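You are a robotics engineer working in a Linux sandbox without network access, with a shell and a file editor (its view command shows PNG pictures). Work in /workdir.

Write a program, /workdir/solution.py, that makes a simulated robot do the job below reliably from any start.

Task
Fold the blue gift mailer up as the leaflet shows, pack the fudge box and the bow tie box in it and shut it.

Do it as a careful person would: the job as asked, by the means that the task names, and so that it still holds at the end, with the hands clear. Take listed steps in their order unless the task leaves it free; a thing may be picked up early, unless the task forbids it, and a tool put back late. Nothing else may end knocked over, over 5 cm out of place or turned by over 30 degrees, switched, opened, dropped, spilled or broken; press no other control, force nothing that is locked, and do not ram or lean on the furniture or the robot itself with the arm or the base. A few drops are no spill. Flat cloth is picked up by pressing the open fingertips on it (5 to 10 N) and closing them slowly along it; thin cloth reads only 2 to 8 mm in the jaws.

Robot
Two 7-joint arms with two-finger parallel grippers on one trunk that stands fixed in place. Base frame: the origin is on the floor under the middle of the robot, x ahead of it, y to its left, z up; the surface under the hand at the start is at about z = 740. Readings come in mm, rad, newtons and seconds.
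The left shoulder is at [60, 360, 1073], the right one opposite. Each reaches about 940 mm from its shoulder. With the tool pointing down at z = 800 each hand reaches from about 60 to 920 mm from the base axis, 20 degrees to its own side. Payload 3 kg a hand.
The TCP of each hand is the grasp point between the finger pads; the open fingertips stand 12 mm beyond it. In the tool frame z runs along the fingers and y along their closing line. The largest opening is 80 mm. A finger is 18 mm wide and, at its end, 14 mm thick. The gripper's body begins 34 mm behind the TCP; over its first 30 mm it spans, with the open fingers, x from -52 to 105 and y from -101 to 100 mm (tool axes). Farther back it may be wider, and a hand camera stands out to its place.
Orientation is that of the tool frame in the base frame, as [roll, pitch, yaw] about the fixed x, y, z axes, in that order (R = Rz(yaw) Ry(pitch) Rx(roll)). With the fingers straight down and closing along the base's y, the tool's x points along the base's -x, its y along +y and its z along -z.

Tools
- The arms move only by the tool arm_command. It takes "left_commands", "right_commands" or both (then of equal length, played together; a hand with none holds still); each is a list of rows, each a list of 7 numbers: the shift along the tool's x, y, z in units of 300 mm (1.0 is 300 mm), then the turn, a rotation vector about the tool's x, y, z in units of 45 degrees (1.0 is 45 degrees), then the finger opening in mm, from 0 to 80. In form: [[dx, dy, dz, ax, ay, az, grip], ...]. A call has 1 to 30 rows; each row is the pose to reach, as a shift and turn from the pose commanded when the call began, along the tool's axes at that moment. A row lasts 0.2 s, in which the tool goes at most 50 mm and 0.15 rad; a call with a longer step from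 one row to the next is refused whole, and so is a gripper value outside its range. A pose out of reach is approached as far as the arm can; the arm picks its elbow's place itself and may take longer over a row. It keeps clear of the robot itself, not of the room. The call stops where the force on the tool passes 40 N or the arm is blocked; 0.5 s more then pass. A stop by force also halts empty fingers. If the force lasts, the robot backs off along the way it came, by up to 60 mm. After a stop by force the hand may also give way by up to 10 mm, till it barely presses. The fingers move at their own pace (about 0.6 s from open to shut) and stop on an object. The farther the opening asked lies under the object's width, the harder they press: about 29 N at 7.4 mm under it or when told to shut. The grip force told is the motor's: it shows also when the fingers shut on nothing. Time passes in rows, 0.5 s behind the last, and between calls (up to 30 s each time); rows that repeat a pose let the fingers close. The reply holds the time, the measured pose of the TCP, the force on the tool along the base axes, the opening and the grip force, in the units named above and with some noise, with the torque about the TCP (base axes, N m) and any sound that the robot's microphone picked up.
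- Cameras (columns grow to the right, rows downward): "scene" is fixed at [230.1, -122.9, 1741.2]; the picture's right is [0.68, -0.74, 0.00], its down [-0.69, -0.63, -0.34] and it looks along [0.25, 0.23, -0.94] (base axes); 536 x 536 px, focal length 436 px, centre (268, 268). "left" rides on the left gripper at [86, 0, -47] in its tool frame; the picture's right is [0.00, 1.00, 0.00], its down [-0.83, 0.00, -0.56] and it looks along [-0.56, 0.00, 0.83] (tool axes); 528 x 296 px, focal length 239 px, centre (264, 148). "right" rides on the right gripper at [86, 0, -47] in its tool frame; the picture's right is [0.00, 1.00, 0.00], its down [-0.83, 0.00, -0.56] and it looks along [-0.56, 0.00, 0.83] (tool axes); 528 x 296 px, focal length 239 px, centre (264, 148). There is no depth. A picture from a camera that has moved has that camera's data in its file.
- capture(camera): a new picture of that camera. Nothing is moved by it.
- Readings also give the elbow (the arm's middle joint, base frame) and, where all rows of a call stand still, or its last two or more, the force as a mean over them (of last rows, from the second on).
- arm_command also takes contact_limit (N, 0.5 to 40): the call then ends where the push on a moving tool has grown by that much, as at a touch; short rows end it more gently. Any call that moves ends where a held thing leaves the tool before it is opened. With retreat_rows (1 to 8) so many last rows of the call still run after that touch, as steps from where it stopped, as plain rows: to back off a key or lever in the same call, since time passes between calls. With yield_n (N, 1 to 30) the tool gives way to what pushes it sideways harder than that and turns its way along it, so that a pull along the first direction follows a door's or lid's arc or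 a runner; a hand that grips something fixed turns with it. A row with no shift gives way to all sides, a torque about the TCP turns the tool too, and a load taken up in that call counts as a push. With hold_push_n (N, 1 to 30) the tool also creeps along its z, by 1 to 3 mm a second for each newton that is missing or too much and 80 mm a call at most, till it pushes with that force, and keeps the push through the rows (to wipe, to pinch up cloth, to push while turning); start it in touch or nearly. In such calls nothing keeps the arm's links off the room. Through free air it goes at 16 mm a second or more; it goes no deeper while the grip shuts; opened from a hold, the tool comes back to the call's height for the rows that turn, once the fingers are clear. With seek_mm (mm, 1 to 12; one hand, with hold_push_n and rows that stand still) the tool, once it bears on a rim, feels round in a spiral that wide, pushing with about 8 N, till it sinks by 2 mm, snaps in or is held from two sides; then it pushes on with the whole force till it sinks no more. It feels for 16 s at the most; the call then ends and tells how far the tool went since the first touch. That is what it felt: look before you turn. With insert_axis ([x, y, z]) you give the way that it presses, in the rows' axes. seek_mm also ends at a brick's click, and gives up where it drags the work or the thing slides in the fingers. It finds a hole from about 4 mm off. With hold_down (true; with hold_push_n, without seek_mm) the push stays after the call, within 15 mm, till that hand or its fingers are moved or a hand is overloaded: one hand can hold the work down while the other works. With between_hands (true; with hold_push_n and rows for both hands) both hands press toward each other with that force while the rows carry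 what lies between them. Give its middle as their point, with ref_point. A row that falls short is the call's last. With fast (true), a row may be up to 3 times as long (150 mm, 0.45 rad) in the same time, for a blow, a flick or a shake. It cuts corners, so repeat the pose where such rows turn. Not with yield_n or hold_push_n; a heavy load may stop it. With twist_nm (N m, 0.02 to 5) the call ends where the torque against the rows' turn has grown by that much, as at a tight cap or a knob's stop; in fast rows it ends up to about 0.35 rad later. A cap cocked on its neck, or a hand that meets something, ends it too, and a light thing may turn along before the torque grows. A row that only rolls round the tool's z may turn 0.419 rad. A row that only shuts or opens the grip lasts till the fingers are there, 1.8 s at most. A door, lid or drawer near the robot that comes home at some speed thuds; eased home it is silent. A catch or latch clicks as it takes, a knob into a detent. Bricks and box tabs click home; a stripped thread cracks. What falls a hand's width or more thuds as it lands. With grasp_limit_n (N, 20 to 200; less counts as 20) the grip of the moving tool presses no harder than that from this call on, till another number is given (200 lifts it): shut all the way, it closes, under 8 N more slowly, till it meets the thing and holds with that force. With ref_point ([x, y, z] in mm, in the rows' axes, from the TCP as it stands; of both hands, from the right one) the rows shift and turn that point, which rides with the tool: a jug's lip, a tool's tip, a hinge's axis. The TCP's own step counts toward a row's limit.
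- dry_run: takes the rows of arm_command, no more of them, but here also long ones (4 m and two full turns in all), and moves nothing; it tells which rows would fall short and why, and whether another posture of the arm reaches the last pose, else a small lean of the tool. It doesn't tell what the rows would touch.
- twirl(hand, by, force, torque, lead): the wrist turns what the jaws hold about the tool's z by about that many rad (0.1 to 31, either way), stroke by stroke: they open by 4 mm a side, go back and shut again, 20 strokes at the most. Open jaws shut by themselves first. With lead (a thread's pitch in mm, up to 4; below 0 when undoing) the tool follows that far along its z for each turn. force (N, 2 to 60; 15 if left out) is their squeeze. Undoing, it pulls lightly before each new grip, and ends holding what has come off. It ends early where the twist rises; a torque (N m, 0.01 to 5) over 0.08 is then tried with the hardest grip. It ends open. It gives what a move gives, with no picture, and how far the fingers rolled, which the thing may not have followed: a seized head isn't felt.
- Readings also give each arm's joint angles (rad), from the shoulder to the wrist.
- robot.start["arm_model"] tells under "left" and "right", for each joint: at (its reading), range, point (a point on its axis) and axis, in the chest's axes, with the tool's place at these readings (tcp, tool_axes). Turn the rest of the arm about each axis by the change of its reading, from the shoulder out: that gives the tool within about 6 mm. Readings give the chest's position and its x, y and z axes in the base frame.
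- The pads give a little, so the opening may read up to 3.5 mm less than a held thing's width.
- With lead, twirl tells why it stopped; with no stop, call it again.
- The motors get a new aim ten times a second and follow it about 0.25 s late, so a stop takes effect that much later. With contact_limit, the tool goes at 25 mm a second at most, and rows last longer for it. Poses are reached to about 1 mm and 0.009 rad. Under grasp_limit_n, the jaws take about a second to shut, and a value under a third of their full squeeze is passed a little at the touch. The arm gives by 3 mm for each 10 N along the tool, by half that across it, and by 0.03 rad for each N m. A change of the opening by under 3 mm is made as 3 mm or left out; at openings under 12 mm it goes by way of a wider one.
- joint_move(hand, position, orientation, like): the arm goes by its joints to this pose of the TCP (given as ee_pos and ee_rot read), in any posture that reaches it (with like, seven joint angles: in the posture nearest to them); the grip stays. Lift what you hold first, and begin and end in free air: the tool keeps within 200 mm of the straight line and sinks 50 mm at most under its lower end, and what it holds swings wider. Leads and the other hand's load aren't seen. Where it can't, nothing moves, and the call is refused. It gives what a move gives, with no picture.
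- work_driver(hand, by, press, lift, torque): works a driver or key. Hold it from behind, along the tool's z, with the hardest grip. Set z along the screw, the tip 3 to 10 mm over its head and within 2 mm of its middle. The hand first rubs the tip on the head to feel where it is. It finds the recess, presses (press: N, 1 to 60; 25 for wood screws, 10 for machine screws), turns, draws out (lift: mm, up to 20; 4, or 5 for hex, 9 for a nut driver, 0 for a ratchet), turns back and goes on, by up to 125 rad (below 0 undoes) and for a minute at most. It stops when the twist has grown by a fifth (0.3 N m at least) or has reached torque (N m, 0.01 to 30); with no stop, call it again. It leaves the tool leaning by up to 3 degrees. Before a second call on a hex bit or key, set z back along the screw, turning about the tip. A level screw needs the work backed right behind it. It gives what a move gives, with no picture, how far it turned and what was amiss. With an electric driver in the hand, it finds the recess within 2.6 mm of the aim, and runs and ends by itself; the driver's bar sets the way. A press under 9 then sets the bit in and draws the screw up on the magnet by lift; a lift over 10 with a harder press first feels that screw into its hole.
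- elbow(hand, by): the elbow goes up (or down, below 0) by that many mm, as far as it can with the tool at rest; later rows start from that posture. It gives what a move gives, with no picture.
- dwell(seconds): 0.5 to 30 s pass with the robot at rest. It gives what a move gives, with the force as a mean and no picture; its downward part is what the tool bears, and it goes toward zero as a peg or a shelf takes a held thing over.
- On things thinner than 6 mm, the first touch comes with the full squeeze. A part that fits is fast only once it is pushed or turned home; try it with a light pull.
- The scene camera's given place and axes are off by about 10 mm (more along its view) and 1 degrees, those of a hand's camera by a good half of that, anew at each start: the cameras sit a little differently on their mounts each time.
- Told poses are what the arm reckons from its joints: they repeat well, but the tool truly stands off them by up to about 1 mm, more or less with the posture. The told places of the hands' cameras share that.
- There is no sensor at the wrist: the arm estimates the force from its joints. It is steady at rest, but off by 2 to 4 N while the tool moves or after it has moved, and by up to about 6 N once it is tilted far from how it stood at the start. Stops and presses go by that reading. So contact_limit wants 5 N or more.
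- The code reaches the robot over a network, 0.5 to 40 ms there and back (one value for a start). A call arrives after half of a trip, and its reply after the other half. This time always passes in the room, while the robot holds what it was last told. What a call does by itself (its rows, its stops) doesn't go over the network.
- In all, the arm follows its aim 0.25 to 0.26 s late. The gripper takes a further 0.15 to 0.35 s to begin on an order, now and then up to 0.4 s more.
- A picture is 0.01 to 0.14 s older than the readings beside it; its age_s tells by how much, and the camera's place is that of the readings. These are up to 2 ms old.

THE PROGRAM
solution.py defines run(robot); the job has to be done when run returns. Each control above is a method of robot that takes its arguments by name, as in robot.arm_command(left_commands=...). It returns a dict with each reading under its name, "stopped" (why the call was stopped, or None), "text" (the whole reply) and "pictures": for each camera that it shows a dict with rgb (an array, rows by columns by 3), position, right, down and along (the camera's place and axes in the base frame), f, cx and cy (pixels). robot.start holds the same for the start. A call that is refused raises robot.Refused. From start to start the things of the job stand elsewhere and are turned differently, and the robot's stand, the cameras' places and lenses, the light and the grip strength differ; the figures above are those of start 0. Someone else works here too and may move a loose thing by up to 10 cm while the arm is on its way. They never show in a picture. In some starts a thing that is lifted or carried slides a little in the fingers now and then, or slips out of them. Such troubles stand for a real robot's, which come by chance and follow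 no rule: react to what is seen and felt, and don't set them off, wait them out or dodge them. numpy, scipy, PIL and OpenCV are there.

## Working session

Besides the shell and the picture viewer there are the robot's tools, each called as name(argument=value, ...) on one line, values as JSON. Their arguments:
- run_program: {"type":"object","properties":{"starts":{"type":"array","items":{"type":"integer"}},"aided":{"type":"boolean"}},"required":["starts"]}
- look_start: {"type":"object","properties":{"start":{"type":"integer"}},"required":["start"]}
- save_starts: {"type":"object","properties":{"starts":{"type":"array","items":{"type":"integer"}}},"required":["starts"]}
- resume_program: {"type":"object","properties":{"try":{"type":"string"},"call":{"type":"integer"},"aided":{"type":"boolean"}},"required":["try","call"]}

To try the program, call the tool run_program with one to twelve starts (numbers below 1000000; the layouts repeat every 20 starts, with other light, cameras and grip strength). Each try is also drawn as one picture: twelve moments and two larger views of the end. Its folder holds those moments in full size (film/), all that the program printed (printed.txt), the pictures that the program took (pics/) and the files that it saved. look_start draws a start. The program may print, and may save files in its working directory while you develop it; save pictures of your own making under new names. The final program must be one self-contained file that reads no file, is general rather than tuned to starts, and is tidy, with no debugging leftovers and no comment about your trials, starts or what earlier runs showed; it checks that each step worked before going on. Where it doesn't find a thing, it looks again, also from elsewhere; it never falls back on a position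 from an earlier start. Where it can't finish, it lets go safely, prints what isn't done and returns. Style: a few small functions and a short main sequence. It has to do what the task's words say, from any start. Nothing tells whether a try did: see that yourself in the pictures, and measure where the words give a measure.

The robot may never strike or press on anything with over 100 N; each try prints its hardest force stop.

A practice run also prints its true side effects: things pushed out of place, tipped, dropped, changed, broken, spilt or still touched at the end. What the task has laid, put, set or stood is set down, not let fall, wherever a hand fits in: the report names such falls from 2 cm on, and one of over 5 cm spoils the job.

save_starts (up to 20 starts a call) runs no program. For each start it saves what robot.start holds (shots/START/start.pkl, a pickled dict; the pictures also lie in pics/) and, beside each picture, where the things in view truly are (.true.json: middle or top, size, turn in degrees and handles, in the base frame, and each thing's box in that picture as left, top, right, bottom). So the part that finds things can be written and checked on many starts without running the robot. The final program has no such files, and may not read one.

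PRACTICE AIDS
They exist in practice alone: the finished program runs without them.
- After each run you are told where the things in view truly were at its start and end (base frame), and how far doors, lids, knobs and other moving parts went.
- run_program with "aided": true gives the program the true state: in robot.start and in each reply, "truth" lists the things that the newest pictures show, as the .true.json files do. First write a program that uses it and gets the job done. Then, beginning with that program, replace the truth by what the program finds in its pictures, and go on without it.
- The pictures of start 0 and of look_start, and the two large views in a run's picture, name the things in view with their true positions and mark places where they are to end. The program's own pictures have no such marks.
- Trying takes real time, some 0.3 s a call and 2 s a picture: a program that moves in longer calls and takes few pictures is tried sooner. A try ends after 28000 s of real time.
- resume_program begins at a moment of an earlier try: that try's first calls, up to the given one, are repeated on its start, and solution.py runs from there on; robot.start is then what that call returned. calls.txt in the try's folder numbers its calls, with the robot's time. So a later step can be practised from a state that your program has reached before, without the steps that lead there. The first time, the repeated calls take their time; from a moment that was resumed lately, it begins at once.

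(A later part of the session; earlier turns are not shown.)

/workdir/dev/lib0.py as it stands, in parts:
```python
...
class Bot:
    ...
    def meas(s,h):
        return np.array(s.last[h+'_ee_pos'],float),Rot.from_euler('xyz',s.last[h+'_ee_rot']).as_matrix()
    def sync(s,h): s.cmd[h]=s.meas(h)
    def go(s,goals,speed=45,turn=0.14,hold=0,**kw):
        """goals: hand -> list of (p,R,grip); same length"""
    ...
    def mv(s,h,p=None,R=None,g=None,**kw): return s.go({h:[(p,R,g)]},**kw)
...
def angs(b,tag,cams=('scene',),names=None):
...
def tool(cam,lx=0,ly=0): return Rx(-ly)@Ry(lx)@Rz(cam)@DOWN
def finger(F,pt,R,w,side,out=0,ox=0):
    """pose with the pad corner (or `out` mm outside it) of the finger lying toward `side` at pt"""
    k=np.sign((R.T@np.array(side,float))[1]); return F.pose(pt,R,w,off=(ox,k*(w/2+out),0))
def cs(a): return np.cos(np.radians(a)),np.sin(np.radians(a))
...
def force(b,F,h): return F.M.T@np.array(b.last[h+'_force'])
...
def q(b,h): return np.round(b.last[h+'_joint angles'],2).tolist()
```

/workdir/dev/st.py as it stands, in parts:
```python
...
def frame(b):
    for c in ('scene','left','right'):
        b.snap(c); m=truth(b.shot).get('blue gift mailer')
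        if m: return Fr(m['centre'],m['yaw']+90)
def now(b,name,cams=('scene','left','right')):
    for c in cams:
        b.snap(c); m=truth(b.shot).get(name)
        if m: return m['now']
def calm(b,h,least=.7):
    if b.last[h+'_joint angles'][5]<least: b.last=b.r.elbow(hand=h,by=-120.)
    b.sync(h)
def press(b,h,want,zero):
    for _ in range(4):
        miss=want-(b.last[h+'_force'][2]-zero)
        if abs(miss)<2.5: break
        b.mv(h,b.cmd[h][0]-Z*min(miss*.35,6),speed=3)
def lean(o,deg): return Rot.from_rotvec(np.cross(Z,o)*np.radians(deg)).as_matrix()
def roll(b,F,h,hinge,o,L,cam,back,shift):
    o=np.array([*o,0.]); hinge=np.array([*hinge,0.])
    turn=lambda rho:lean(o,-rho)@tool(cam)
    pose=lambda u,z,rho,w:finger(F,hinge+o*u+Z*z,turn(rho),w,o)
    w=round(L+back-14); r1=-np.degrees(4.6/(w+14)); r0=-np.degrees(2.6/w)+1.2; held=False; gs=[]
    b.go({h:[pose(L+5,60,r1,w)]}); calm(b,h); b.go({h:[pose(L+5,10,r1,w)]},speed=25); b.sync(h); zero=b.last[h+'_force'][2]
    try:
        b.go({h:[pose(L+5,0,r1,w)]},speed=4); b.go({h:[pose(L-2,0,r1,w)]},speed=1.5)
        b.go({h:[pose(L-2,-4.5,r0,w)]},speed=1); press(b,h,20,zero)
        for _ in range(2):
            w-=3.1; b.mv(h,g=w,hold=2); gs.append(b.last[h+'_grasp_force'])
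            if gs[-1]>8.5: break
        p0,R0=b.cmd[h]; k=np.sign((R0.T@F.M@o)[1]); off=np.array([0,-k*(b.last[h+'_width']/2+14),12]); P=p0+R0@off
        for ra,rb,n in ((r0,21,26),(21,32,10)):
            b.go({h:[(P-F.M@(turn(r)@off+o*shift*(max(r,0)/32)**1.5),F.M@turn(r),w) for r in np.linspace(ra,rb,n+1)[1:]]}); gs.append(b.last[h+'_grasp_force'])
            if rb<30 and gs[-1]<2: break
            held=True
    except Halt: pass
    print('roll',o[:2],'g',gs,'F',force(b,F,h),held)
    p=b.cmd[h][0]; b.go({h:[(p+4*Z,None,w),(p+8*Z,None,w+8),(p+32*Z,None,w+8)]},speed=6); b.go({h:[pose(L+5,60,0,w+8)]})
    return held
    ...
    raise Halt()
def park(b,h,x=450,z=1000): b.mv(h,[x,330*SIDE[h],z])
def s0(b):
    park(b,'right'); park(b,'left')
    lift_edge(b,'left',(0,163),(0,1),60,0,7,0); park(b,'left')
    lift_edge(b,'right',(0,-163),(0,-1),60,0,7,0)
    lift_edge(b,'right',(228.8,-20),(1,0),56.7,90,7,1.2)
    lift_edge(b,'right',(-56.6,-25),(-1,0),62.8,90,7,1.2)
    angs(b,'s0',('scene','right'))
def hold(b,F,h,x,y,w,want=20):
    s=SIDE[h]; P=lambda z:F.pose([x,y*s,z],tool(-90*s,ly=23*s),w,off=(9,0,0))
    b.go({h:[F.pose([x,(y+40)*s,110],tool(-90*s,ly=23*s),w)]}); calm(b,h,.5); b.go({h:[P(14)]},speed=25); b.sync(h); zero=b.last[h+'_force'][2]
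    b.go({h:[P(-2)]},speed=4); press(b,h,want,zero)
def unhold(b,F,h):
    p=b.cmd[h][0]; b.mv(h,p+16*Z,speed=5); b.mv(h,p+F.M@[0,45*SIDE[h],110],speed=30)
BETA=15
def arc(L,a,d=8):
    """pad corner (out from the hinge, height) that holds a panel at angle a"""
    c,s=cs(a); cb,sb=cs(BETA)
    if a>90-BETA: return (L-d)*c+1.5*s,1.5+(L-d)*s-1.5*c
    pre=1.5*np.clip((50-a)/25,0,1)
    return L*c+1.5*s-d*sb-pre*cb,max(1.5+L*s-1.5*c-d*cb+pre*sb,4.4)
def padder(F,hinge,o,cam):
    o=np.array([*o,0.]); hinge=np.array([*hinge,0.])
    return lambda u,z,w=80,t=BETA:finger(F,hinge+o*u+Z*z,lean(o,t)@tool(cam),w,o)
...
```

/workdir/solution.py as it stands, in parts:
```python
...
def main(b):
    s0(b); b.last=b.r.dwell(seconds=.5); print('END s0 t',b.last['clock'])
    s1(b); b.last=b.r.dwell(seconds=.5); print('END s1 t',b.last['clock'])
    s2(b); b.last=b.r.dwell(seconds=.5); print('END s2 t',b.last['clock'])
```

run_program(starts=[12], aided=true)

```text
start 12: the program ran to its end; ended at 155 s after 98 calls; force stops 2, the hardest at 40 N; side effects: none; picture: runs/027_start12/film.png
truly, at the start (base frame, mm): blue gift mailer middle [453.0, 1.0, 741.0], turned -92.0 degrees; fudge box middle [481.0, -343.0, 749.0], turned 102.0 degrees; blue gift mailer inside top [457.0, 1.0, 743.0], turned -92.0 degrees; bow tie box middle [493.0, 328.0, 749.0], turned 135.0 degrees; blue gift mailer left inner wall middle [459.0, 195.0, 741.0], turned to 0.0 degrees (shut 90.0, open 0.0); blue gift mailer left back ear middle [543.0, 114.0, 741.0], turned to 0.0 degrees (shut 90.0, open 0.0); blue gift mailer left wall top middle [458.0, 161.0, 741.0], turned to 0.0 degrees (shut 90.0, open 0.0); blue gift mailer left outer wall middle [457.0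, 126.0, 741.0], turned to -0.0 degrees (shut 90.0, open 0.0); blue gift mailer right inner wall middle [448.0, -193.0, 741.0], turned to 0.0 degrees (shut 90.0, open 0.0); blue gift mailer left lid wing middle [631.0, 101.0, 741.0], turned to 0.0 degrees (shut 90.0, open 0.0); blue gift mailer right lid wing middle [625.0, -109.0, 741.0], turned to 0.0 degrees (shut 90.0, open 0.0); blue gift mailer right back ear middle [537.0, -116.0, 741.0], turned to 0.0 degrees (shut 90.0, open 0.0); blue gift mailer right wall top middle [449.0, -159.0, 741.0], turned to 0.0 degrees (shut 90.0, open 0.0); blue gift mailer right outer wall middle [450.0, -124.0, 741.0], turned to -0.0 degrees (shut 90.0, open 0.0); blue gift mailer left front ear middle [370.0, 118.0, 741.0], turned to -0.0 degrees (shut 90.0, open 0.0); blue gift mailer back wall middle [541.0, -1.0, 741.0], turned to -0.0 degrees (shut 90.0, open 0.0)
truly, at the end (base frame, mm): blue gift mailer middle [476.0, 4.0, 742.0], turned -92.0 degrees; fudge box middle [481.0, -343.0, 749.0], turned 102.0 degrees; blue gift mailer inside top [480.0, 4.0, 743.0], turned -92.0 degrees; bow tie box middle [493.0, 328.0, 749.0], turned 135.0 degrees; blue gift mailer front wall middle [388.0, 6.0, 742.0], turned to 1.4 degrees (shut 90.0, open 0.0); blue gift mailer right front ear middle [386.0, -109.0, 742.0], turned to 0.0 degrees (shut 90.0, open 0.0); blue gift mailer right outer wall middle [472.0, -121.0, 742.0], turned to 0.0 degrees (shut 90.0, open 0.0); blue gift mailer left front ear middle [393.0, 121.0, 742.0], turned to 0.0 degrees (shut 90.0, open 0.0); blue gift mailer right wall top middle [471.0, -156.0, 742.0], turned to 0.0 degrees (shut 90.0, open 0.0); blue gift mailer left outer wall middle [480.0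, 129.0, 742.0], turned to 0.0 degrees (shut 90.0, open 0.0); blue gift mailer back wall middle [564.0, 1.0, 742.0], turned to 0.0 degrees (shut 90.0, open 0.0); blue gift mailer right inner wall middle [470.0, -190.0, 746.0], turned to 8.2 degrees (shut 90.0, open 0.0); blue gift mailer right back ear middle [559.0, -114.0, 742.0], turned to 0.0 degrees (shut 90.0, open 0.0); blue gift mailer left wall top middle [481.0, 163.0, 742.0], turned to -0.0 degrees (shut 90.0, open 0.0); blue gift mailer left back ear middle [566.0, 116.0, 742.0], turned to 0.0 degrees (shut 90.0, open 0.0); blue gift mailer left inner wall middle [482.0, 197.0, 746.0], turned to 7.9 degrees (shut 90.0, open 0.0)
truly, parts that move: blue gift mailer left inner wall turns from 90 (shut) to 0 (open) degrees: 0 at the start, 0 to 27.7 on the way, 7.9 at the end; blue gift mailer left back ear turns from 90 (shut) to 0 (open) degrees: 0 at the start, 0 to 0 on the way, 0 at the end; blue gift mailer left wall top turns from 90 (shut) to 0 (open) degrees: 0 at the start, -0.1 to 6.5 on the way, -0 at the end; blue gift mailer left outer wall turns from 90 (shut) to 0 (open) degrees: -0 at the start, -0.1 to -0 on the way, 0 at the end; blue gift mailer right inner wall turns from 90 (shut) to 0 (open) degrees: 0 at the start, 0 to 28 on the way, 8.2 at the end; blue gift mailer left lid wing turns from 90 (shut) to 0 (open) degrees: 0 at the start, 0 to 0 on the way, 0 at the end; blue gift mailer right lid wing turns from 90 (shut) to 0 (open) degrees: 0 at the start, 0 to 0 on the way, 0 at the end; blue gift mailer right back ear turns from 90 (shut) to 0 (open) degrees: 0 at the start, 0 to 0 on the way, 0 at the end
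roll [0. 1.] g [10.4, 10.5, 8.6] F [-2.2  4.5 18.3] True
roll [ 0. -1.] g [10.0, 13.6, 10.7] F [-3.1 -2.  19.7] True
roll [1. 0.] g [8.7, 6.6, 0.0] F [ 1.2 -1.4 15.1] True
roll [-1.  0.] g [10.5, 0.0] F [-3.8 -1.4 15. ] False
roll [-1.  0.] g [10.1, 0.1] F [-2.   0.5 12.5] False
STOP stopped in row 15 (right hand): the force on the tool passed its limit at 40 N (the readings are from after the stop); the commanded pose is now the m
roll [-1.  0.] g [10.5] F [-0.6 -0.1  2.6] False
roll [-1.  0.] g [10.3, 0.0] F [-2.8 -0.6 13.7] False
STOP stopped in row 10 (right hand): the force on the tool passed its limit at 40 N (the readings are from after the stop); the commanded pose is now the m
roll [-1.  0.] g [11.1] F [-0.6  0.5  0.4] False
halted
```

```bash
cd /workdir; cat runs/027_start12/calls.txt | awk '{print $1,$2,$4}' | tr '\n' ';' | cut -c1-1800; cat > dev/e1.py <<'E'
def trial(b,h,dr0,N,lim,back=7,upto=12):
    F=frame(b); o=np.array([-1.,0,0]); hinge=np.array([-56.6,-25,0]); L=62.8; cam=90
    turn=lambda rho:lean(o,-rho)@tool(cam)
    pose=lambda u,z,rho,w:finger(F,hinge+o*u+Z*z,turn(rho),w,o)
    w=round(L+back-14); r1=-np.degrees(4.6/(w+14)); r0=-np.degrees(2.6/w)+1.2+dr0
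    def log(t):
        p,R=b.meas(h); W=b.last[h+'_width']; k=np.sign((R.T@F.M@o)[1]); pt=lambda y:F.M.T@(p+R@[0,k*y,12]-F.c)-hinge
        B=pt(W/2); A=pt(-W/2-14); f=force(b,F,h)
        print(f' {t} B({B@o:.1f},{B[2]:.1f}) A({A@o:.1f},{A[2]:.1f}) y{A[1]:.1f} w{W} g{b.last[h+"_grasp_force"]} F{f[0]:.0f},{f[2]:.0f}',end=';')
    print('\nT',dr0,N,lim,end=':')
    b.go({h:[pose(L+5,40,r1,w)]},grasp_limit_n=200); calm(b,h); b.go({h:[pose(L+5,10,r1,w)]},speed=25); b.sync(h); zero=b.last[h+'_force'][2]
    try:
        b.go({h:[pose(L+5,0,r1,w)]},speed=4); b.go({h:[pose(L-2,0,r1,w)]},speed=1.5); log('n')
        b.go({h:[pose(L-2,-4.5,r0,w)]},speed=1); press(b,h,N,zero); log('p')
        if lim: w=0; b.mv(h,g=0,hold=12,grasp_limit_n=20)
        else: w-=3.1; b.mv(h,g=w,hold=2)
        log('c')
        p0,R0=b.cmd[h]; k=np.sign((R0.T@F.M@o)[1]); off=np.array([0,-k*(b.last[h+'_width']/2+14),12]); P=p0+R0@off
        for ra,rb in ((r0,2),(2,6),(6,upto)):
            b.go({h:[(P-F.M@(turn(r)@off),F.M@turn(r),w) for r in np.linspace(ra,rb,6)[1:]]}); log(rb)
    except Halt: pass
    print(' fw',now(b,'blue gift mailer front wall'[17:],(h,'scene')),end='')
    p=b.cmd[h][0]; W=b.last[h+'_width']; b.go({h:[(p+4*Z,None,W),(p+8*Z,None,W+8),(p+32*Z,None,W+8)]},speed=6)
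def e1(b):
    print(q(b,'right'))
    for a in ((0,20,0),(-1.5,20,0),(-1.5,26,0),(-1.5,28,1)): trial(b,'right',*a)
E
cat > dev/go.sh <<'E'
#!/bin/bash
# usage: go.sh "s0 s1" [extra files] : builds solution.py running those stages
cd /workdir; { cat dev/lib0.py dev/st.py $2; echo "def main(b):"; for s in $1; do echo "    $s(b); b.last=b.r.dwell(seconds=.5); print('END $s t',b.last['clock'])"; done; } > solution.py; python3 -m py_compile solution.py
E
dev/go.sh e1 dev/e1.py
```

```text
1 1.3 arm_command;2 2.7 arm_command;3 2.7 capture;4 4.4 arm_command;5 7.0 elbow;6 8.1 arm_command;7 9.2 arm_command;8 10.7 arm_command;9 12.4 arm_command;10 13.2 arm_command;11 14.3 arm_command;12 20.0 arm_command;13 22.6 arm_command;14 24.3 arm_command;15 25.6 arm_command;16 27.3 arm_command;17 27.3 capture;18 28.8 arm_command;19 31.5 elbow;20 32.6 arm_command;21 33.7 arm_command;22 35.2 arm_command;23 37.0 arm_command;24 37.7 arm_command;25 38.8 arm_command;26 44.5 arm_command;27 47.1 arm_command;28 48.8 arm_command;29 50.1 arm_command;30 50.1 capture;31 53.0 arm_command;32 54.2 arm_command;33 55.3 arm_command;34 56.8 arm_command;35 58.5 arm_command;36 59.4 arm_command;37 60.2 arm_command;38 61.3 arm_command;39 67.0 arm_command;40 69.5 arm_command;41 71.2 arm_command;42 72.7 arm_command;43 72.7 capture;44 75.1 arm_command;45 76.1 arm_command;46 77.2 arm_command;47 78.7 arm_command;48 80.4 arm_command;49 81.2 arm_command;50 82.3 arm_command;51 88.0 arm_command;52 89.7 arm_command;53 90.8 arm_command;54 90.8 capture;55 92.1 arm_command;56 93.2 arm_command;57 94.3 arm_command;58 95.8 arm_command;59 97.6 arm_command;60 98.3 arm_command;61 99.0 arm_command;62 100.1 arm_command;63 105.8 arm_command;64 107.6 arm_command;65 108.7 arm_command;66 108.7 capture;67 109.9 arm_command;68 111.2 arm_command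;69 112.3 arm_command;70 113.8 arm_command;71 115.5 arm_command;72 116.2 arm_command;73 117.9 arm_command;74 121.4 arm_command;75 123.1 arm_command;76 124.0 arm_command;77 124.0 capture;78 125.3 arm_command;79 126.3 arm_command;80 127.5 arm_command;81 129.0 arm_command;82 130.7 arm_command;83 131.4 arm_command;84 132.5 arm_command;85 138.2 arm_command;86 140.0 arm_command;87 141.1 arm_command;88 141.1 capture;89 142.3 arm_command;90 143.3 arm_command;91 144.4 arm_command;92 145.9 a
```

resume_program(try="027_start12", call=42, aided=true)

```text
start 12: the program ran to its end; ended at 125 s after 47 calls; force stops 2, the hardest at 46 N; side effects: none; picture: runs/028_start12/film.png
truly, at the start (base frame, mm): blue gift mailer middle [453.0, 1.0, 741.0], turned -92.0 degrees; fudge box middle [481.0, -343.0, 749.0], turned 102.0 degrees; blue gift mailer inside top [457.0, 1.0, 743.0], turned -92.0 degrees; bow tie box middle [493.0, 328.0, 749.0], turned 135.0 degrees; blue gift mailer left inner wall middle [459.0, 195.0, 741.0], turned to 0.0 degrees (shut 90.0, open 0.0); blue gift mailer left back ear middle [543.0, 114.0, 741.0], turned to 0.0 degrees (shut 90.0, open 0.0); blue gift mailer left wall top middle [458.0, 161.0, 741.0], turned to 0.0 degrees (shut 90.0, open 0.0); blue gift mailer left outer wall middle [457.0, 126.0, 741.0], turned to -0.0 degrees (shut 90.0, open 0.0); blue gift mailer right inner wall middle [448.0, -193.0, 741.0], turned to 0.0 degrees (shut 90.0, open 0.0); blue gift mailer left lid wing middle [631.0, 101.0, 741.0], turned to 0.0 degrees (shut 90.0, open 0.0); blue gift mailer right lid wing middle [625.0, -109.0, 741.0], turned to 0.0 degrees (shut 90.0, open 0.0); blue gift mailer right back ear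 middle [537.0, -116.0, 741.0], turned to 0.0 degrees (shut 90.0, open 0.0); blue gift mailer right wall top middle [449.0, -159.0, 741.0], turned to 0.0 degrees (shut 90.0, open 0.0); blue gift mailer right outer wall middle [450.0, -124.0, 741.0], turned to -0.0 degrees (shut 90.0, open 0.0); blue gift mailer left front ear middle [370.0, 118.0, 741.0], turned to -0.0 degrees (shut 90.0, open 0.0); blue gift mailer back wall middle [541.0, -1.0, 741.0], turned to -0.0 degrees (shut 90.0, open 0.0)
truly, at the end (base frame, mm): blue gift mailer middle [469.0, 3.0, 742.0], turned -92.0 degrees; fudge box middle [481.0, -343.0, 749.0], turned 102.0 degrees; blue gift mailer inside top [473.0, 3.0, 743.0], turned -92.0 degrees; bow tie box middle [493.0, 328.0, 749.0], turned 135.0 degrees; blue gift mailer front wall middle [382.0, 6.0, 742.0], turned to 0.0 degrees (shut 90.0, open 0.0); blue gift mailer right front ear middle [379.0, -109.0, 742.0], turned to 0.1 degrees (shut 90.0, open 0.0); blue gift mailer left front ear middle [387.0, 121.0, 742.0], turned to 0.1 degrees (shut 90.0, open 0.0); blue gift mailer right outer wall middle [465.0, -122.0, 742.0], turned to 0.0 degrees (shut 90.0, open 0.0); blue gift mailer right wall top middle [464.0, -157.0, 742.0], turned to 0.0 degrees (shut 90.0, open 0.0); blue gift mailer left outer wall middle [474.0, 128.0, 742.0], turned to 0.0 degrees (shut 90.0, open 0.0); blue gift mailer back wall middle [557.0, 0.0, 742.0], turned to -0.0 degrees (shut 90.0, open 0.0); blue gift mailer right inner wall middle [463.0, -190.0, 746.0], turned to 8.2 degrees (shut 90.0, open 0.0); blue gift mailer right back ear middle [552.0, -115.0, 742.0], turned to 0.0 degrees (shut 90.0, open 0.0); blue gift mailer left wall top middle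 [475.0, 163.0, 742.0], turned to -0.1 degrees (shut 90.0, open 0.0); blue gift mailer left back ear middle [560.0, 115.0, 742.0], turned to 0.0 degrees (shut 90.0, open 0.0); blue gift mailer left inner wall middle [476.0, 197.0, 746.0], turned to 7.9 degrees (shut 90.0, open 0.0)
truly, parts that move: blue gift mailer left inner wall turns from 90 (shut) to 0 (open) degrees: 0 at the start, 0 to 27.7 on the way, 7.9 at the end; blue gift mailer left back ear turns from 90 (shut) to 0 (open) degrees: 0 at the start, 0 to 0 on the way, 0 at the end; blue gift mailer left wall top turns from 90 (shut) to 0 (open) degrees: 0 at the start, -0.1 to 6.5 on the way, -0.1 at the end; blue gift mailer left outer wall turns from 90 (shut) to 0 (open) degrees: -0 at the start, -0.1 to 0.1 on the way, 0 at the end; blue gift mailer right inner wall turns from 90 (shut) to 0 (open) degrees: 0 at the start, 0 to 28 on the way, 8.2 at the end; blue gift mailer left lid wing turns from 90 (shut) to 0 (open) degrees: 0 at the start, 0 to 0 on the way, 0 at the end; blue gift mailer right lid wing turns from 90 (shut) to 0 (open) degrees: 0 at the start, 0 to 0 on the way, 0 at the end; blue gift mailer right back ear turns from 90 (shut) to 0 (open) degrees: 0 at the start, 0 to 0 on the way, 0 at the end
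[-0.22, 1.34, 1.15, 1.28, -1.22, 1.25, -0.59]

T 0 20 0: n B(60.9,1.2) A(-8.0,5.5) y0.5 w55.1 g1.8 F-3,4; p B(60.6,1.0) A(-8.4,3.5) y1.3 w55.1 g0.5 F-2,21; c B(60.4,1.0) A(-8.4,3.5) y1.4 w54.8 g9.6 F-4,21; 2 B(60.1,3.8) A(-8.4,3.0) y1.2 w54.5 g9.4 F-4,17; 6 B(60.1,8.4) A(-8.2,2.7) y1.3 w54.5 g9.5 F-3,15; 12 B(56.2,14.4) A(-8.2,2.0) y1.1 w51.6 g0.2 F-2,13; fw 0.0
T -1.5 20 0: n B(62.1,1.1) A(-8.6,4.9) y0.4 w56.8 g1.2 F-2,3; p B(61.9,1.0) A(-8.8,3.7) y0.7 w56.8 g1.1 F-3,21; c B(60.2,1.1) A(-6.9,3.7) y0.9 w53.1 g0.7 F-4,20; 2 B(59.1,4.2) A(-7.1,2.9) y0.8 w52.2 g0.1 F-4,14; 6 B(58.7,8.6) A(-7.2,2.4) y0.9 w52.2 g0.1 F-4,13; 12 B(57.5,15.2) A(-7.4,2.1) y1.0 w52.2 g0.0 F-2,13; fw 0.0
T -1.5 26 0: n B(62.5,1.0) A(-7.9,5.2) y-0.3 w56.5 g1.6 F-4,4; p B(62.3,0.7) A(-7.9,3.4) y-0.4 w56.3 g1.7 F-5,26;STOP stopped in row 3 (right hand): the force on the tool passed its limit at 45 N (the readings are from after the stop); the commanded pose is now the me
 fw 0.0
T -1.5 28 1: n B(61.7,1.1) A(-9.0,5.1) y-0.0 w56.8 g1.3 F-4,4; p B(61.6,0.6) A(-9.1,3.3) y0.0 w56.8 g1.0 F-5,29;STOP stopped in row 1 (right hand): the force on the tool passed its limit at 46 N (the readings are from after the stop); the commanded pose is now the me
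 fw 0.0END e1 t 125.1
```

```bash
cd /workdir
python3 - <<'E'
s=open('dev/e1.py').read()
s=s.replace("def trial(b,h,dr0,N,lim,back=7,upto=12):","def trial(b,h,dr0,N,back,upto=12,lim=0,T=7.5):")
s=s.replace("w=round(L+back-14)","w=round(L+back-T)").replace("-W/2-14","-W/2-T").replace("_width']/2+14)","_width']/2+T)")
s=s.replace("for ra,rb in ((r0,2),(2,6),(6,upto)):","for ra,rb in ((r0,6),(6,12),(12,21),(21,28),(28,35)):\n            if rb>upto: break")
s=s.replace("np.linspace(ra,rb,6)","np.linspace(ra,rb,9)").replace("; log('n')","").replace("print('\\nT',dr0,N,lim,end=':')","print('\\nT',dr0,N,back,end=':')")
s=s.replace("((0,20,0),(-1.5,20,0),(-1.5,26,0),(-1.5,28,1))","((0,20,6),(0.5,20,6),(0,17,6),(0,20,6,35))")
open('dev/e1.py','w').write(s)
E
dev/go.sh e1 dev/e1.py
```

```text
(no output)
```

resume_program(try="027_start12", call=42, aided=true)

```text
start 12: the program ran to its end; ended at 136 s after 50 calls; force stops 1, the hardest at 40 N; side effects: none; picture: runs/029_start12/film.png
truly, at the start (base frame, mm): blue gift mailer middle [453.0, 1.0, 741.0], turned -92.0 degrees; fudge box middle [481.0, -343.0, 749.0], turned 102.0 degrees; blue gift mailer inside top [457.0, 1.0, 743.0], turned -92.0 degrees; bow tie box middle [493.0, 328.0, 749.0], turned 135.0 degrees; blue gift mailer left inner wall middle [459.0, 195.0, 741.0], turned to 0.0 degrees (shut 90.0, open 0.0); blue gift mailer left back ear middle [543.0, 114.0, 741.0], turned to 0.0 degrees (shut 90.0, open 0.0); blue gift mailer left wall top middle [458.0, 161.0, 741.0], turned to 0.0 degrees (shut 90.0, open 0.0); blue gift mailer left outer wall middle [457.0, 126.0, 741.0], turned to -0.0 degrees (shut 90.0, open 0.0); blue gift mailer right inner wall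 middle [448.0, -193.0, 741.0], turned to 0.0 degrees (shut 90.0, open 0.0); blue gift mailer left lid wing middle [631.0, 101.0, 741.0], turned to 0.0 degrees (shut 90.0, open 0.0); blue gift mailer right lid wing middle [625.0, -109.0, 741.0], turned to 0.0 degrees (shut 90.0, open 0.0); blue gift mailer right back ear middle [537.0, -116.0, 741.0], turned to 0.0 degrees (shut 90.0, open 0.0); blue gift mailer right wall top middle [449.0, -159.0, 741.0], turned to 0.0 degrees (shut 90.0, open 0.0); blue gift mailer right outer wall middle [450.0, -124.0, 741.0], turned to -0.0 degrees (shut 90.0, open 0.0); blue gift mailer left front ear middle [370.0, 118.0, 741.0], turned to -0.0 degrees (shut 90.0, open 0.0); blue gift mailer back wall middle [541.0, -1.0, 741.0], turned to -0.0 degrees (shut 90.0, open 0.0)
truly, at the end (base frame, mm): blue gift mailer middle [467.0, 3.0, 742.0], turned -92.0 degrees; blue gift mailer inside top [471.0, 3.0, 743.0], turned -92.0 degrees; bow tie box middle [493.0, 328.0, 749.0], turned 135.0 degrees; blue gift mailer front wall middle [379.0, 6.0, 742.0], turned to 0.1 degrees (shut 90.0, open 0.0); blue gift mailer right front ear middle [376.0, -109.0, 742.0], turned to 0.0 degrees (shut 90.0, open 0.0); blue gift mailer right outer wall middle [463.0, -122.0, 742.0], turned to 0.0 degrees (shut 90.0, open 0.0); blue gift mailer left front ear middle [384.0, 121.0, 742.0], turned to 0.0 degrees (shut 90.0, open 0.0); blue gift mailer back wall middle [555.0, 0.0, 742.0], turned to 0.0 degrees (shut 90.0, open 0.0); blue gift mailer left outer wall middle [471.0, 128.0, 742.0], turned to 0.0 degrees (shut 90.0, open 0.0); blue gift mailer right inner wall middle [460.0, -190.0, 746.0], turned to 8.2 degrees (shut 90.0, open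 0.0); blue gift mailer left wall top middle [472.0, 163.0, 742.0], turned to -0.1 degrees (shut 90.0, open 0.0); blue gift mailer left back ear middle [557.0, 115.0, 742.0], turned to 0.0 degrees (shut 90.0, open 0.0); blue gift mailer left inner wall middle [473.0, 197.0, 746.0], turned to 7.9 degrees (shut 90.0, open 0.0); blue gift mailer lid middle [641.0, -2.0, 742.0], turned to -0.0 degrees (shut 90.0, open 0.0); blue gift mailer right lid wing middle [638.0, -108.0, 742.0], turned to 0.0 degrees (shut 90.0, open 0.0); blue gift mailer left lid wing middle [645.0, 103.0, 742.0], turned to 0.0 degrees (shut 90.0, open 0.0)
truly, parts that move: blue gift mailer left inner wall turns from 90 (shut) to 0 (open) degrees: 0 at the start, 0 to 7.9 on the way, 7.9 at the end; blue gift mailer left back ear turns from 90 (shut) to 0 (open) degrees: 0 at the start, 0 to 0 on the way, 0 at the end; blue gift mailer left wall top turns from 90 (shut) to 0 (open) degrees: 0 at the start, -0.1 to 0 on the way, -0.1 at the end; blue gift mailer left outer wall turns from 90 (shut) to 0 (open) degrees: -0 at the start, -0 to -0 on the way, 0 at the end; blue gift mailer right inner wall turns from 90 (shut) to 0 (open) degrees: 0 at the start, 0 to 8.2 on the way, 8.2 at the end; blue gift mailer left lid wing turns from 90 (shut) to 0 (open) degrees: 0 at the start, 0 to 0 on the way, 0 at the end; blue gift mailer right lid wing turns from 90 (shut) to 0 (open) degrees: 0 at the start, 0 to 0 on the way, 0 at the end; blue gift mailer right back ear turns from 90 (shut) to 0 (open) degrees: 0 at the start, 0 to 0 on the way, 0 at the end
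[-0.22, 1.34, 1.15, 1.28, -1.22, 1.25, -0.59]

T 0 20 6: p B(61.5,1.0) A(-6.8,3.3) y0.1 w60.9 g0.5 F-5,21; c B(60.8,1.0) A(-6.3,3.3) y0.1 w59.7 g6.0 F-5,21; 6 B(59.6,8.2) A(-6.9,3.1) y-0.1 w59.2 g4.1 F-3,16; 12 B(58.6,14.7) A(-6.7,2.8) y0.2 w58.9 g3.8 F-4,16; fw 12.2
T 0.5 20 6: p B(60.9,0.8) A(-7.8,3.1) y0.5 w61.2 g1.3 F-4,19; c B(60.5,0.8) A(-7.8,3.1) y0.5 w60.9 g10.0 F-4,20;STOP stopped in row 8 (right hand): the force on the tool passed its limit at 40 N (the readings are from after the stop); the commanded pose is now the me
 fw 0.2
T 0 17 6: p B(61.1,1.1) A(-7.2,3.3) y0.4 w60.9 g0.3 F-4,17; c B(60.8,1.0) A(-7.3,3.3) y0.3 w60.6 g9.7 F-3,17; 6 B(60.2,9.1) A(-7.3,2.9) y0.4 w60.3 g8.2 F-3,15; 12 B(58.6,15.5) A(-7.7,2.9) y0.5 w60.0 g7.1 F-5,16; fw 13.0
T 0 20 6: p B(61.3,0.8) A(-7.1,3.1) y0.2 w60.9 g0.2 F-3,19; c B(61.1,0.8) A(-7.0,3.1) y0.3 w60.6 g9.6 F-2,19; 6 B(60.7,7.7) A(-6.9,2.8) y0.1 w60.3 g8.5 F-4,16; 12 B(59.2,14.8) A(-7.2,2.8) y0.3 w60.0 g7.2 F-5,15; 21 B(53.6,25.0) A(-7.1,3.7) y0.4 w56.8 g0.1 F-2,18; 28 B(49.5,32.6) A(-7.7,4.0) y0.5 w56.5 g0.0 F-2,21; 35 B(45.3,39.9) A(-7.9,4.7) y0.6 w56.3 g0.1 F-2,21; fw 0.1END e1 t 136.2
```

```bash
cd /workdir; cat > dev/e1.py <<'E'
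def trial(b,h,steps,rate,N=18,back=6,T=7.5,sq=3.1):
    F=frame(b); o=np.array([-1.,0,0]); hinge=np.array([-56.6,-25,0]); L=62.8; cam=90
    turn=lambda rho:lean(o,-rho)@tool(cam)
    pose=lambda u,z,rho,w:finger(F,hinge+o*u+Z*z,turn(rho),w,o)
    w=round(L+back-T); r1=-np.degrees(4.6/(w+14)); r0=-np.degrees(2.6/w)+1.2
    def log(t):
        p,R=b.meas(h); W=b.last[h+'_width']; k=np.sign((R.T@F.M@o)[1]); pt=lambda y:F.M.T@(p+R@[0,k*y,12]-F.c)-hinge
        B=pt(W/2); f=force(b,F,h); a=now(b,'front wall',(h,'scene')); over=(1.5+L*cs(a)[1]+1.5*cs(a)[0]-(B[2]-.9))/cs(a)[0]
        print(f' {t} a{a} ov{over:.1f} w{W} g{b.last[h+"_grasp_force"]} F{f[0]:.0f},{f[2]:.0f}',end=';')
    print('\nT',rate,N,end=':')
    b.go({h:[pose(L+5,40,r1,w)]}); calm(b,h); b.go({h:[pose(L+5,10,r1,w)]},speed=25); b.sync(h); zero=b.last[h+'_force'][2]
    try:
        b.go({h:[pose(L+5,0,r1,w)]},speed=4); b.go({h:[pose(L-2,0,r1,w)]},speed=1.5)
        b.go({h:[pose(L-2,-4.5,r0,w)]},speed=1); press(b,h,N,zero)
        w-=sq; b.mv(h,g=w,hold=2)
        log('c')
        p0,R0=b.cmd[h]; k=np.sign((R0.T@F.M@o)[1]); off=np.array([0,-k*(b.last[h+'_width']/2+T),12]); P=p0+R0@off; ra=r0
        for rb in steps:
            if rb==ra: b.last=b.r.dwell(seconds=5)
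            else: b.go({h:[(P-F.M@(turn(r)@off-Z*10*(1-cs(r)[0])+o*1.5*(max(r,0)/32)**1.5),F.M@turn(r),w) for r in np.linspace(ra,rb,int((rb-ra)/rate)+2)[1:]]})
            log(rb); ra=rb
    except Halt: pass
    p=b.cmd[h][0]; W=b.last[h+'_width']; b.go({h:[(p+4*Z,None,W),(p+8*Z,None,W+8),(p+32*Z,None,W+8)]},speed=6)
def e1(b):
    trial(b,'right',(2,5,5,8,11,11),.8)
    trial(b,'right',(11,11),2.5)
    trial(b,'right',(11,11),5)
    trial(b,'right',(22,35),2.5)
E
dev/go.sh e1 dev/e1.py
```

```text
(no output)
```

resume_program(try="027_start12", call=42, aided=true)

```text
start 12: the program ran to its end; ended at 130 s after 51 calls; force stops 4, the hardest at 40 N; side effects: none; picture: runs/030_start12/film.png
truly, at the start (base frame, mm): blue gift mailer middle [453.0, 1.0, 741.0], turned -92.0 degrees; fudge box middle [481.0, -343.0, 749.0], turned 102.0 degrees; blue gift mailer inside top [457.0, 1.0, 743.0], turned -92.0 degrees; bow tie box middle [493.0, 328.0, 749.0], turned 135.0 degrees; blue gift mailer left inner wall middle [459.0, 195.0, 741.0], turned to 0.0 degrees (shut 90.0, open 0.0); blue gift mailer left back ear middle [543.0, 114.0, 741.0], turned to 0.0 degrees (shut 90.0, open 0.0); blue gift mailer left wall top middle [458.0, 161.0, 741.0], turned to 0.0 degrees (shut 90.0, open 0.0); blue gift mailer left outer wall middle [457.0, 126.0, 741.0], turned to -0.0 degrees (shut 90.0, open 0.0); blue gift mailer right inner wall middle [448.0, -193.0, 741.0], turned to 0.0 degrees (shut 90.0, open 0.0); blue gift mailer left lid wing middle [631.0, 101.0, 741.0], turned to 0.0 degrees (shut 90.0, open 0.0); blue gift mailer right lid wing middle [625.0, -109.0, 741.0], turned to 0.0 degrees (shut 90.0, open 0.0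); blue gift mailer right back ear middle [537.0, -116.0, 741.0], turned to 0.0 degrees (shut 90.0, open 0.0); blue gift mailer right wall top middle [449.0, -159.0, 741.0], turned to 0.0 degrees (shut 90.0, open 0.0); blue gift mailer right outer wall middle [450.0, -124.0, 741.0], turned to -0.0 degrees (shut 90.0, open 0.0); blue gift mailer left front ear middle [370.0, 118.0, 741.0], turned to -0.0 degrees (shut 90.0, open 0.0); blue gift mailer back wall middle [541.0, -1.0, 741.0], turned to -0.0 degrees (shut 90.0, open 0.0)
truly, at the end (base frame, mm): blue gift mailer middle [470.0, 2.0, 742.0], turned -92.0 degrees; fudge box middle [481.0, -343.0, 749.0], turned 102.0 degrees; blue gift mailer inside top [474.0, 2.0, 743.0], turned -92.0 degrees; bow tie box middle [493.0, 328.0, 749.0], turned 135.0 degrees; blue gift mailer front wall middle [382.0, 5.0, 742.0], turned to 0.5 degrees (shut 90.0, open 0.0); blue gift mailer right front ear middle [379.0, -110.0, 742.0], turned to 0.0 degrees (shut 90.0, open 0.0); blue gift mailer right outer wall middle [466.0, -123.0, 742.0], turned to 0.0 degrees (shut 90.0, open 0.0); blue gift mailer left front ear middle [387.0, 120.0, 742.0], turned to 0.0 degrees (shut 90.0, open 0.0); blue gift mailer left outer wall middle [474.0, 127.0, 742.0], turned to 0.0 degrees (shut 90.0, open 0.0); blue gift mailer back wall middle [558.0, 0.0, 742.0], turned to 0.0 degrees (shut 90.0, open 0.0); blue gift mailer right inner wall middle [463.0, -191.0, 746.0], turned to 8.2 degrees (shut 90.0, open 0.0); blue gift mailer right back ear middle [553.0, -115.0, 742.0], turned to 0.0 degrees (shut 90.0, open 0.0); blue gift mailer left wall top middle [475.0, 162.0, 742.0], turned to -0.1 degrees (shut 90.0, open 0.0); blue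 gift mailer left back ear middle [560.0, 115.0, 742.0], turned to 0.0 degrees (shut 90.0, open 0.0); blue gift mailer left inner wall middle [476.0, 196.0, 746.0], turned to 7.9 degrees (shut 90.0, open 0.0); blue gift mailer lid middle [644.0, -3.0, 742.0], turned to -0.0 degrees (shut 90.0, open 0.0)
truly, parts that move: blue gift mailer left inner wall turns from 90 (shut) to 0 (open) degrees: 0 at the start, 0 to 7.9 on the way, 7.9 at the end; blue gift mailer left back ear turns from 90 (shut) to 0 (open) degrees: 0 at the start, 0 to 0 on the way, 0 at the end; blue gift mailer left wall top turns from 90 (shut) to 0 (open) degrees: 0 at the start, -0.1 to 0 on the way, -0.1 at the end; blue gift mailer left outer wall turns from 90 (shut) to 0 (open) degrees: -0 at the start, -0 to -0 on the way, 0 at the end; blue gift mailer right inner wall turns from 90 (shut) to 0 (open) degrees: 0 at the start, 0 to 8.2 on the way, 8.2 at the end; blue gift mailer left lid wing turns from 90 (shut) to 0 (open) degrees: 0 at the start, 0 to 0 on the way, 0 at the end; blue gift mailer right lid wing turns from 90 (shut) to 0 (open) degrees: 0 at the start, 0 to 0 on the way, 0 at the end; blue gift mailer right back ear turns from 90 (shut) to 0 (open) degrees: 0 at the start, 0 to 0 on the way, 0 at the end

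T 0.8 18: c a0.0 ov2.9 w60.6 g9.8 F-4,19; 2 a2.8 ov3.2 w60.6 g9.5 F-4,18; 5 a5.8 ov2.8 w60.3 g9.1 F-4,18; 5 a5.8 ov2.7 w60.3 g9.0 F-4,17;STOP stopped in row 4 (right hand): the force on the tool passed its limit at 40 N (the readings are from after the stop); the commanded pose is now the me

T 2.5 18: c a0.0 ov3.0 w60.6 g10.1 F-3,20;STOP stopped in row 4 (right hand): the force on the tool passed its limit at 40 N (the readings are from after the stop); the commanded pose is now the me

T 5 18: c a0.0 ov3.2 w60.3 g10.3 F-2,19;STOP stopped in row 3 (right hand): the force on the tool passed its limit at 40 N (the readings are from after the stop); the commanded pose is now the me

T 2.5 18: c a0.0 ov3.1 w60.6 g9.7 F-4,19;STOP stopped in row 5 (right hand): the force on the tool passed its limit at 40 N (the readings are from after the stop); the commanded pose is now the me
END e1 t 129.9
```

```bash
cd /workdir
python3 - <<'E'
s=open('dev/e1.py').read()
s=s.replace("if rb==ra: b.last=b.r.dwell(seconds=5)","if rb==ra:\n                p1=b.cmd[h][0]; press(b,h,N2,zero); P=P+b.cmd[h][0]-p1")
s=s.replace("N=18,","N2=30,N=17,").replace("print('\\nT',rate,N,","print('\\nT',rate,N2,")
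s=s[:s.index('def e1')]+'''def e1(b):
    trial(b,'right',(3,3,12),1.5)
    trial(b,'right',(3,3,12),1.5,26)
    trial(b,'right',(3,3,12),2.5)
    trial(b,'right',(3,3,12,22,35),1.5)
'''
open('dev/e1.py','w').write(s)
E
dev/go.sh e1 dev/e1.py
```

```text
(no output)
```

resume_program(try="027_start12", call=42, aided=true)

```text
start 12: the program ran to its end; ended at 126 s after 55 calls; force stops 3, the hardest at 40 N; side effects: none; picture: runs/031_start12/film.png
truly, at the start (base frame, mm): blue gift mailer middle [453.0, 1.0, 741.0], turned -92.0 degrees; fudge box middle [481.0, -343.0, 749.0], turned 102.0 degrees; blue gift mailer inside top [457.0, 1.0, 743.0], turned -92.0 degrees; bow tie box middle [493.0, 328.0, 749.0], turned 135.0 degrees; blue gift mailer left inner wall middle [459.0, 195.0, 741.0], turned to 0.0 degrees (shut 90.0, open 0.0); blue gift mailer left back ear middle [543.0, 114.0, 741.0], turned to 0.0 degrees (shut 90.0, open 0.0); blue gift mailer left wall top middle [458.0, 161.0, 741.0], turned to 0.0 degrees (shut 90.0, open 0.0); blue gift mailer left outer wall middle [457.0, 126.0, 741.0], turned to -0.0 degrees (shut 90.0, open 0.0); blue gift mailer right inner wall middle [448.0, -193.0, 741.0], turned to 0.0 degrees (shut 90.0, open 0.0); blue gift mailer left lid wing middle [631.0, 101.0, 741.0], turned to 0.0 degrees (shut 90.0, open 0.0); blue gift mailer right lid wing middle [625.0, -109.0, 741.0], turned to 0.0 degrees (shut 90.0, open 0.0); blue gift mailer right back ear middle [537.0, -116.0, 741.0], turned to 0.0 degrees (shut 90.0, open 0.0); blue gift mailer right wall top middle [449.0, -159.0, 741.0], turned to 0.0 degrees (shut 90.0, open 0.0); blue gift mailer right outer wall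 middle [450.0, -124.0, 741.0], turned to -0.0 degrees (shut 90.0, open 0.0); blue gift mailer left front ear middle [370.0, 118.0, 741.0], turned to -0.0 degrees (shut 90.0, open 0.0); blue gift mailer back wall middle [541.0, -1.0, 741.0], turned to -0.0 degrees (shut 90.0, open 0.0)
truly, at the end (base frame, mm): blue gift mailer middle [469.0, 2.0, 742.0], turned -92.0 degrees; fudge box middle [481.0, -343.0, 749.0], turned 102.0 degrees; blue gift mailer inside top [473.0, 2.0, 743.0], turned -92.0 degrees; bow tie box middle [493.0, 328.0, 749.0], turned 135.0 degrees; blue gift mailer front wall middle [382.0, 5.0, 742.0], turned to 0.0 degrees (shut 90.0, open 0.0); blue gift mailer right front ear middle [379.0, -110.0, 742.0], turned to 0.0 degrees (shut 90.0, open 0.0); blue gift mailer right outer wall middle [465.0, -123.0, 742.0], turned to 0.0 degrees (shut 90.0, open 0.0); blue gift mailer left front ear middle [386.0, 120.0, 742.0], turned to 0.0 degrees (shut 90.0, open 0.0); blue gift mailer right wall top middle [464.0, -157.0, 742.0], turned to 0.0 degrees (shut 90.0, open 0.0); blue gift mailer left outer wall middle [473.0, 127.0, 742.0], turned to 0.0 degrees (shut 90.0, open 0.0); blue gift mailer back wall middle [557.0, 0.0, 742.0], turned to -0.0 degrees (shut 90.0, open 0.0); blue gift mailer right inner wall middle [463.0, -191.0, 746.0], turned to 8.2 degrees (shut 90.0, open 0.0); blue gift mailer right back ear middle [552.0, -115.0, 742.0], turned to 0.0 degrees (shut 90.0, open 0.0); blue gift mailer left wall top middle [474.0, 162.0, 742.0], turned to -0.1 degrees (shut 90.0, open 0.0); blue gift mailer left back ear middle [559.0, 115.0, 742.0], turned to 0.0 degrees (shut 90.0, open 0.0); blue gift mailer left inner wall middle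 [475.0, 196.0, 746.0], turned to 7.9 degrees (shut 90.0, open 0.0)
truly, parts that move: blue gift mailer left inner wall turns from 90 (shut) to 0 (open) degrees: 0 at the start, 0 to 7.9 on the way, 7.9 at the end; blue gift mailer left back ear turns from 90 (shut) to 0 (open) degrees: 0 at the start, 0 to 0 on the way, 0 at the end; blue gift mailer left wall top turns from 90 (shut) to 0 (open) degrees: 0 at the start, -0.1 to 0 on the way, -0.1 at the end; blue gift mailer left outer wall turns from 90 (shut) to 0 (open) degrees: -0 at the start, -0 to -0 on the way, 0 at the end; blue gift mailer right inner wall turns from 90 (shut) to 0 (open) degrees: 0 at the start, 0 to 8.2 on the way, 8.2 at the end; blue gift mailer left lid wing turns from 90 (shut) to 0 (open) degrees: 0 at the start, 0 to 0 on the way, 0 at the end; blue gift mailer right lid wing turns from 90 (shut) to 0 (open) degrees: 0 at the start, 0 to 0 on the way, 0 at the end; blue gift mailer right back ear turns from 90 (shut) to 0 (open) degrees: 0 at the start, 0 to 0 on the way, 0 at the end

T 1.5 30: c a0.0 ov3.0 w60.3 g8.8 F-3,19; 3 a3.9 ov2.7 w60.3 g8.3 F-4,15; 3 a2.9 ov2.8 w60.0 g8.5 F-6,30;STOP stopped in row 6 (right hand): the force on the tool passed its limit at 40 N (the readings are from after the stop); the commanded pose is now the me

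T 1.5 26: c a0.0 ov3.2 w60.6 g9.7 F-3,18; 3 a4.1 ov2.7 w59.7 g7.0 F-2,14; 3 a3.4 ov2.7 w59.7 g7.5 F-4,25; 12 a12.1 ov2.6 w59.7 g6.6 F-5,22;
T 2.5 30: c a0.0 ov2.9 w60.3 g9.3 F-3,17; 3 a3.8 ov3.1 w59.4 g5.7 F-4,13; 3 a3.0 ov3.0 w59.2 g5.8 F-6,27;STOP stopped in row 4 (right hand): the force on the tool passed its limit at 40 N (the readings are from after the stop); the commanded pose is now the me

T 1.5 30: c a0.0 ov3.0 w60.3 g10.2 F-5,17;STOP stopped in row 2 (right hand): the force on the tool passed its limit at 40 N (the readings are from after the stop); the commanded pose is now the me
END e1 t 126.0
```

```bash
cd /workdir
python3 - <<'E'
s=open('dev/st.py').read()
a=s.index('def roll('); z=s.index('def hold(')
new='''def park(b,h,x=450,z=1000): b.mv(h,[x,330*SIDE[h],z])
def raise_edges(b,F,edges,upto,over=2.):
    """edges: hand -> (hinge, outward, length, camera side)"""
    pads={h:padder(F,e[0],e[1],e[3]) for h,e in edges.items()}; L={h:e[2] for h,e in edges.items()}
    def go(path,**kw): b.go({h:[pads[h](u,z,80,3.5) for u,z in path(L[h])] for h in edges},**kw)
    def log(t): print(t,[(round(float(force(b,F,h)[:2]@edges[h][1]),1),round(float(force(b,F,h)[2]),1)) for h in edges],end=' ')
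    go(lambda L:[(L+8,70)])
    for h in edges: calm(b,h)
    go(lambda L:[(L+8,10)],speed=25)
    for h in edges: b.sync(h)
    log('z'); go(lambda L:[(L+8,0)],speed=4); log('d'); go(lambda L:[(L-over,0)],speed=2); log('p')
    for A in ((2,4,6,8,10),np.linspace(13,upto,8)):
        go(lambda L:[(L*cs(a)[0]+1.2*cs(a)[1]-over,L*cs(a)[1]) for a in A],speed=4); log(A[-1]); angs(b,'',('scene',))
    go(lambda L:[(L+8,L*cs(upto)[1]),(L+8,70)],speed=15)
def s0(b):
    park(b,'right'); park(b,'left')
    raise_edges(b,frame(b),{'left':((0,163),(0,1),60,0),'right':((0,-163),(0,-1),60,0)},36)
    park(b,'right'); park(b,'left'); angs(b,'s0',('scene',))
def s0b(b):
    raise_edges(b,frame(b),{'left':((-56.6,65),(-1,0),62.8,-90),'right':((228.8,-40),(1,0),56.7,90)},40)
    park(b,'left'); angs(b,'s0b',('scene','right'))
'''
open('dev/st.py','w').write(s[:a]+new+s[z:])
E
dev/go.sh "s0 s0b s1 s2"
```

```text
(no output)
```

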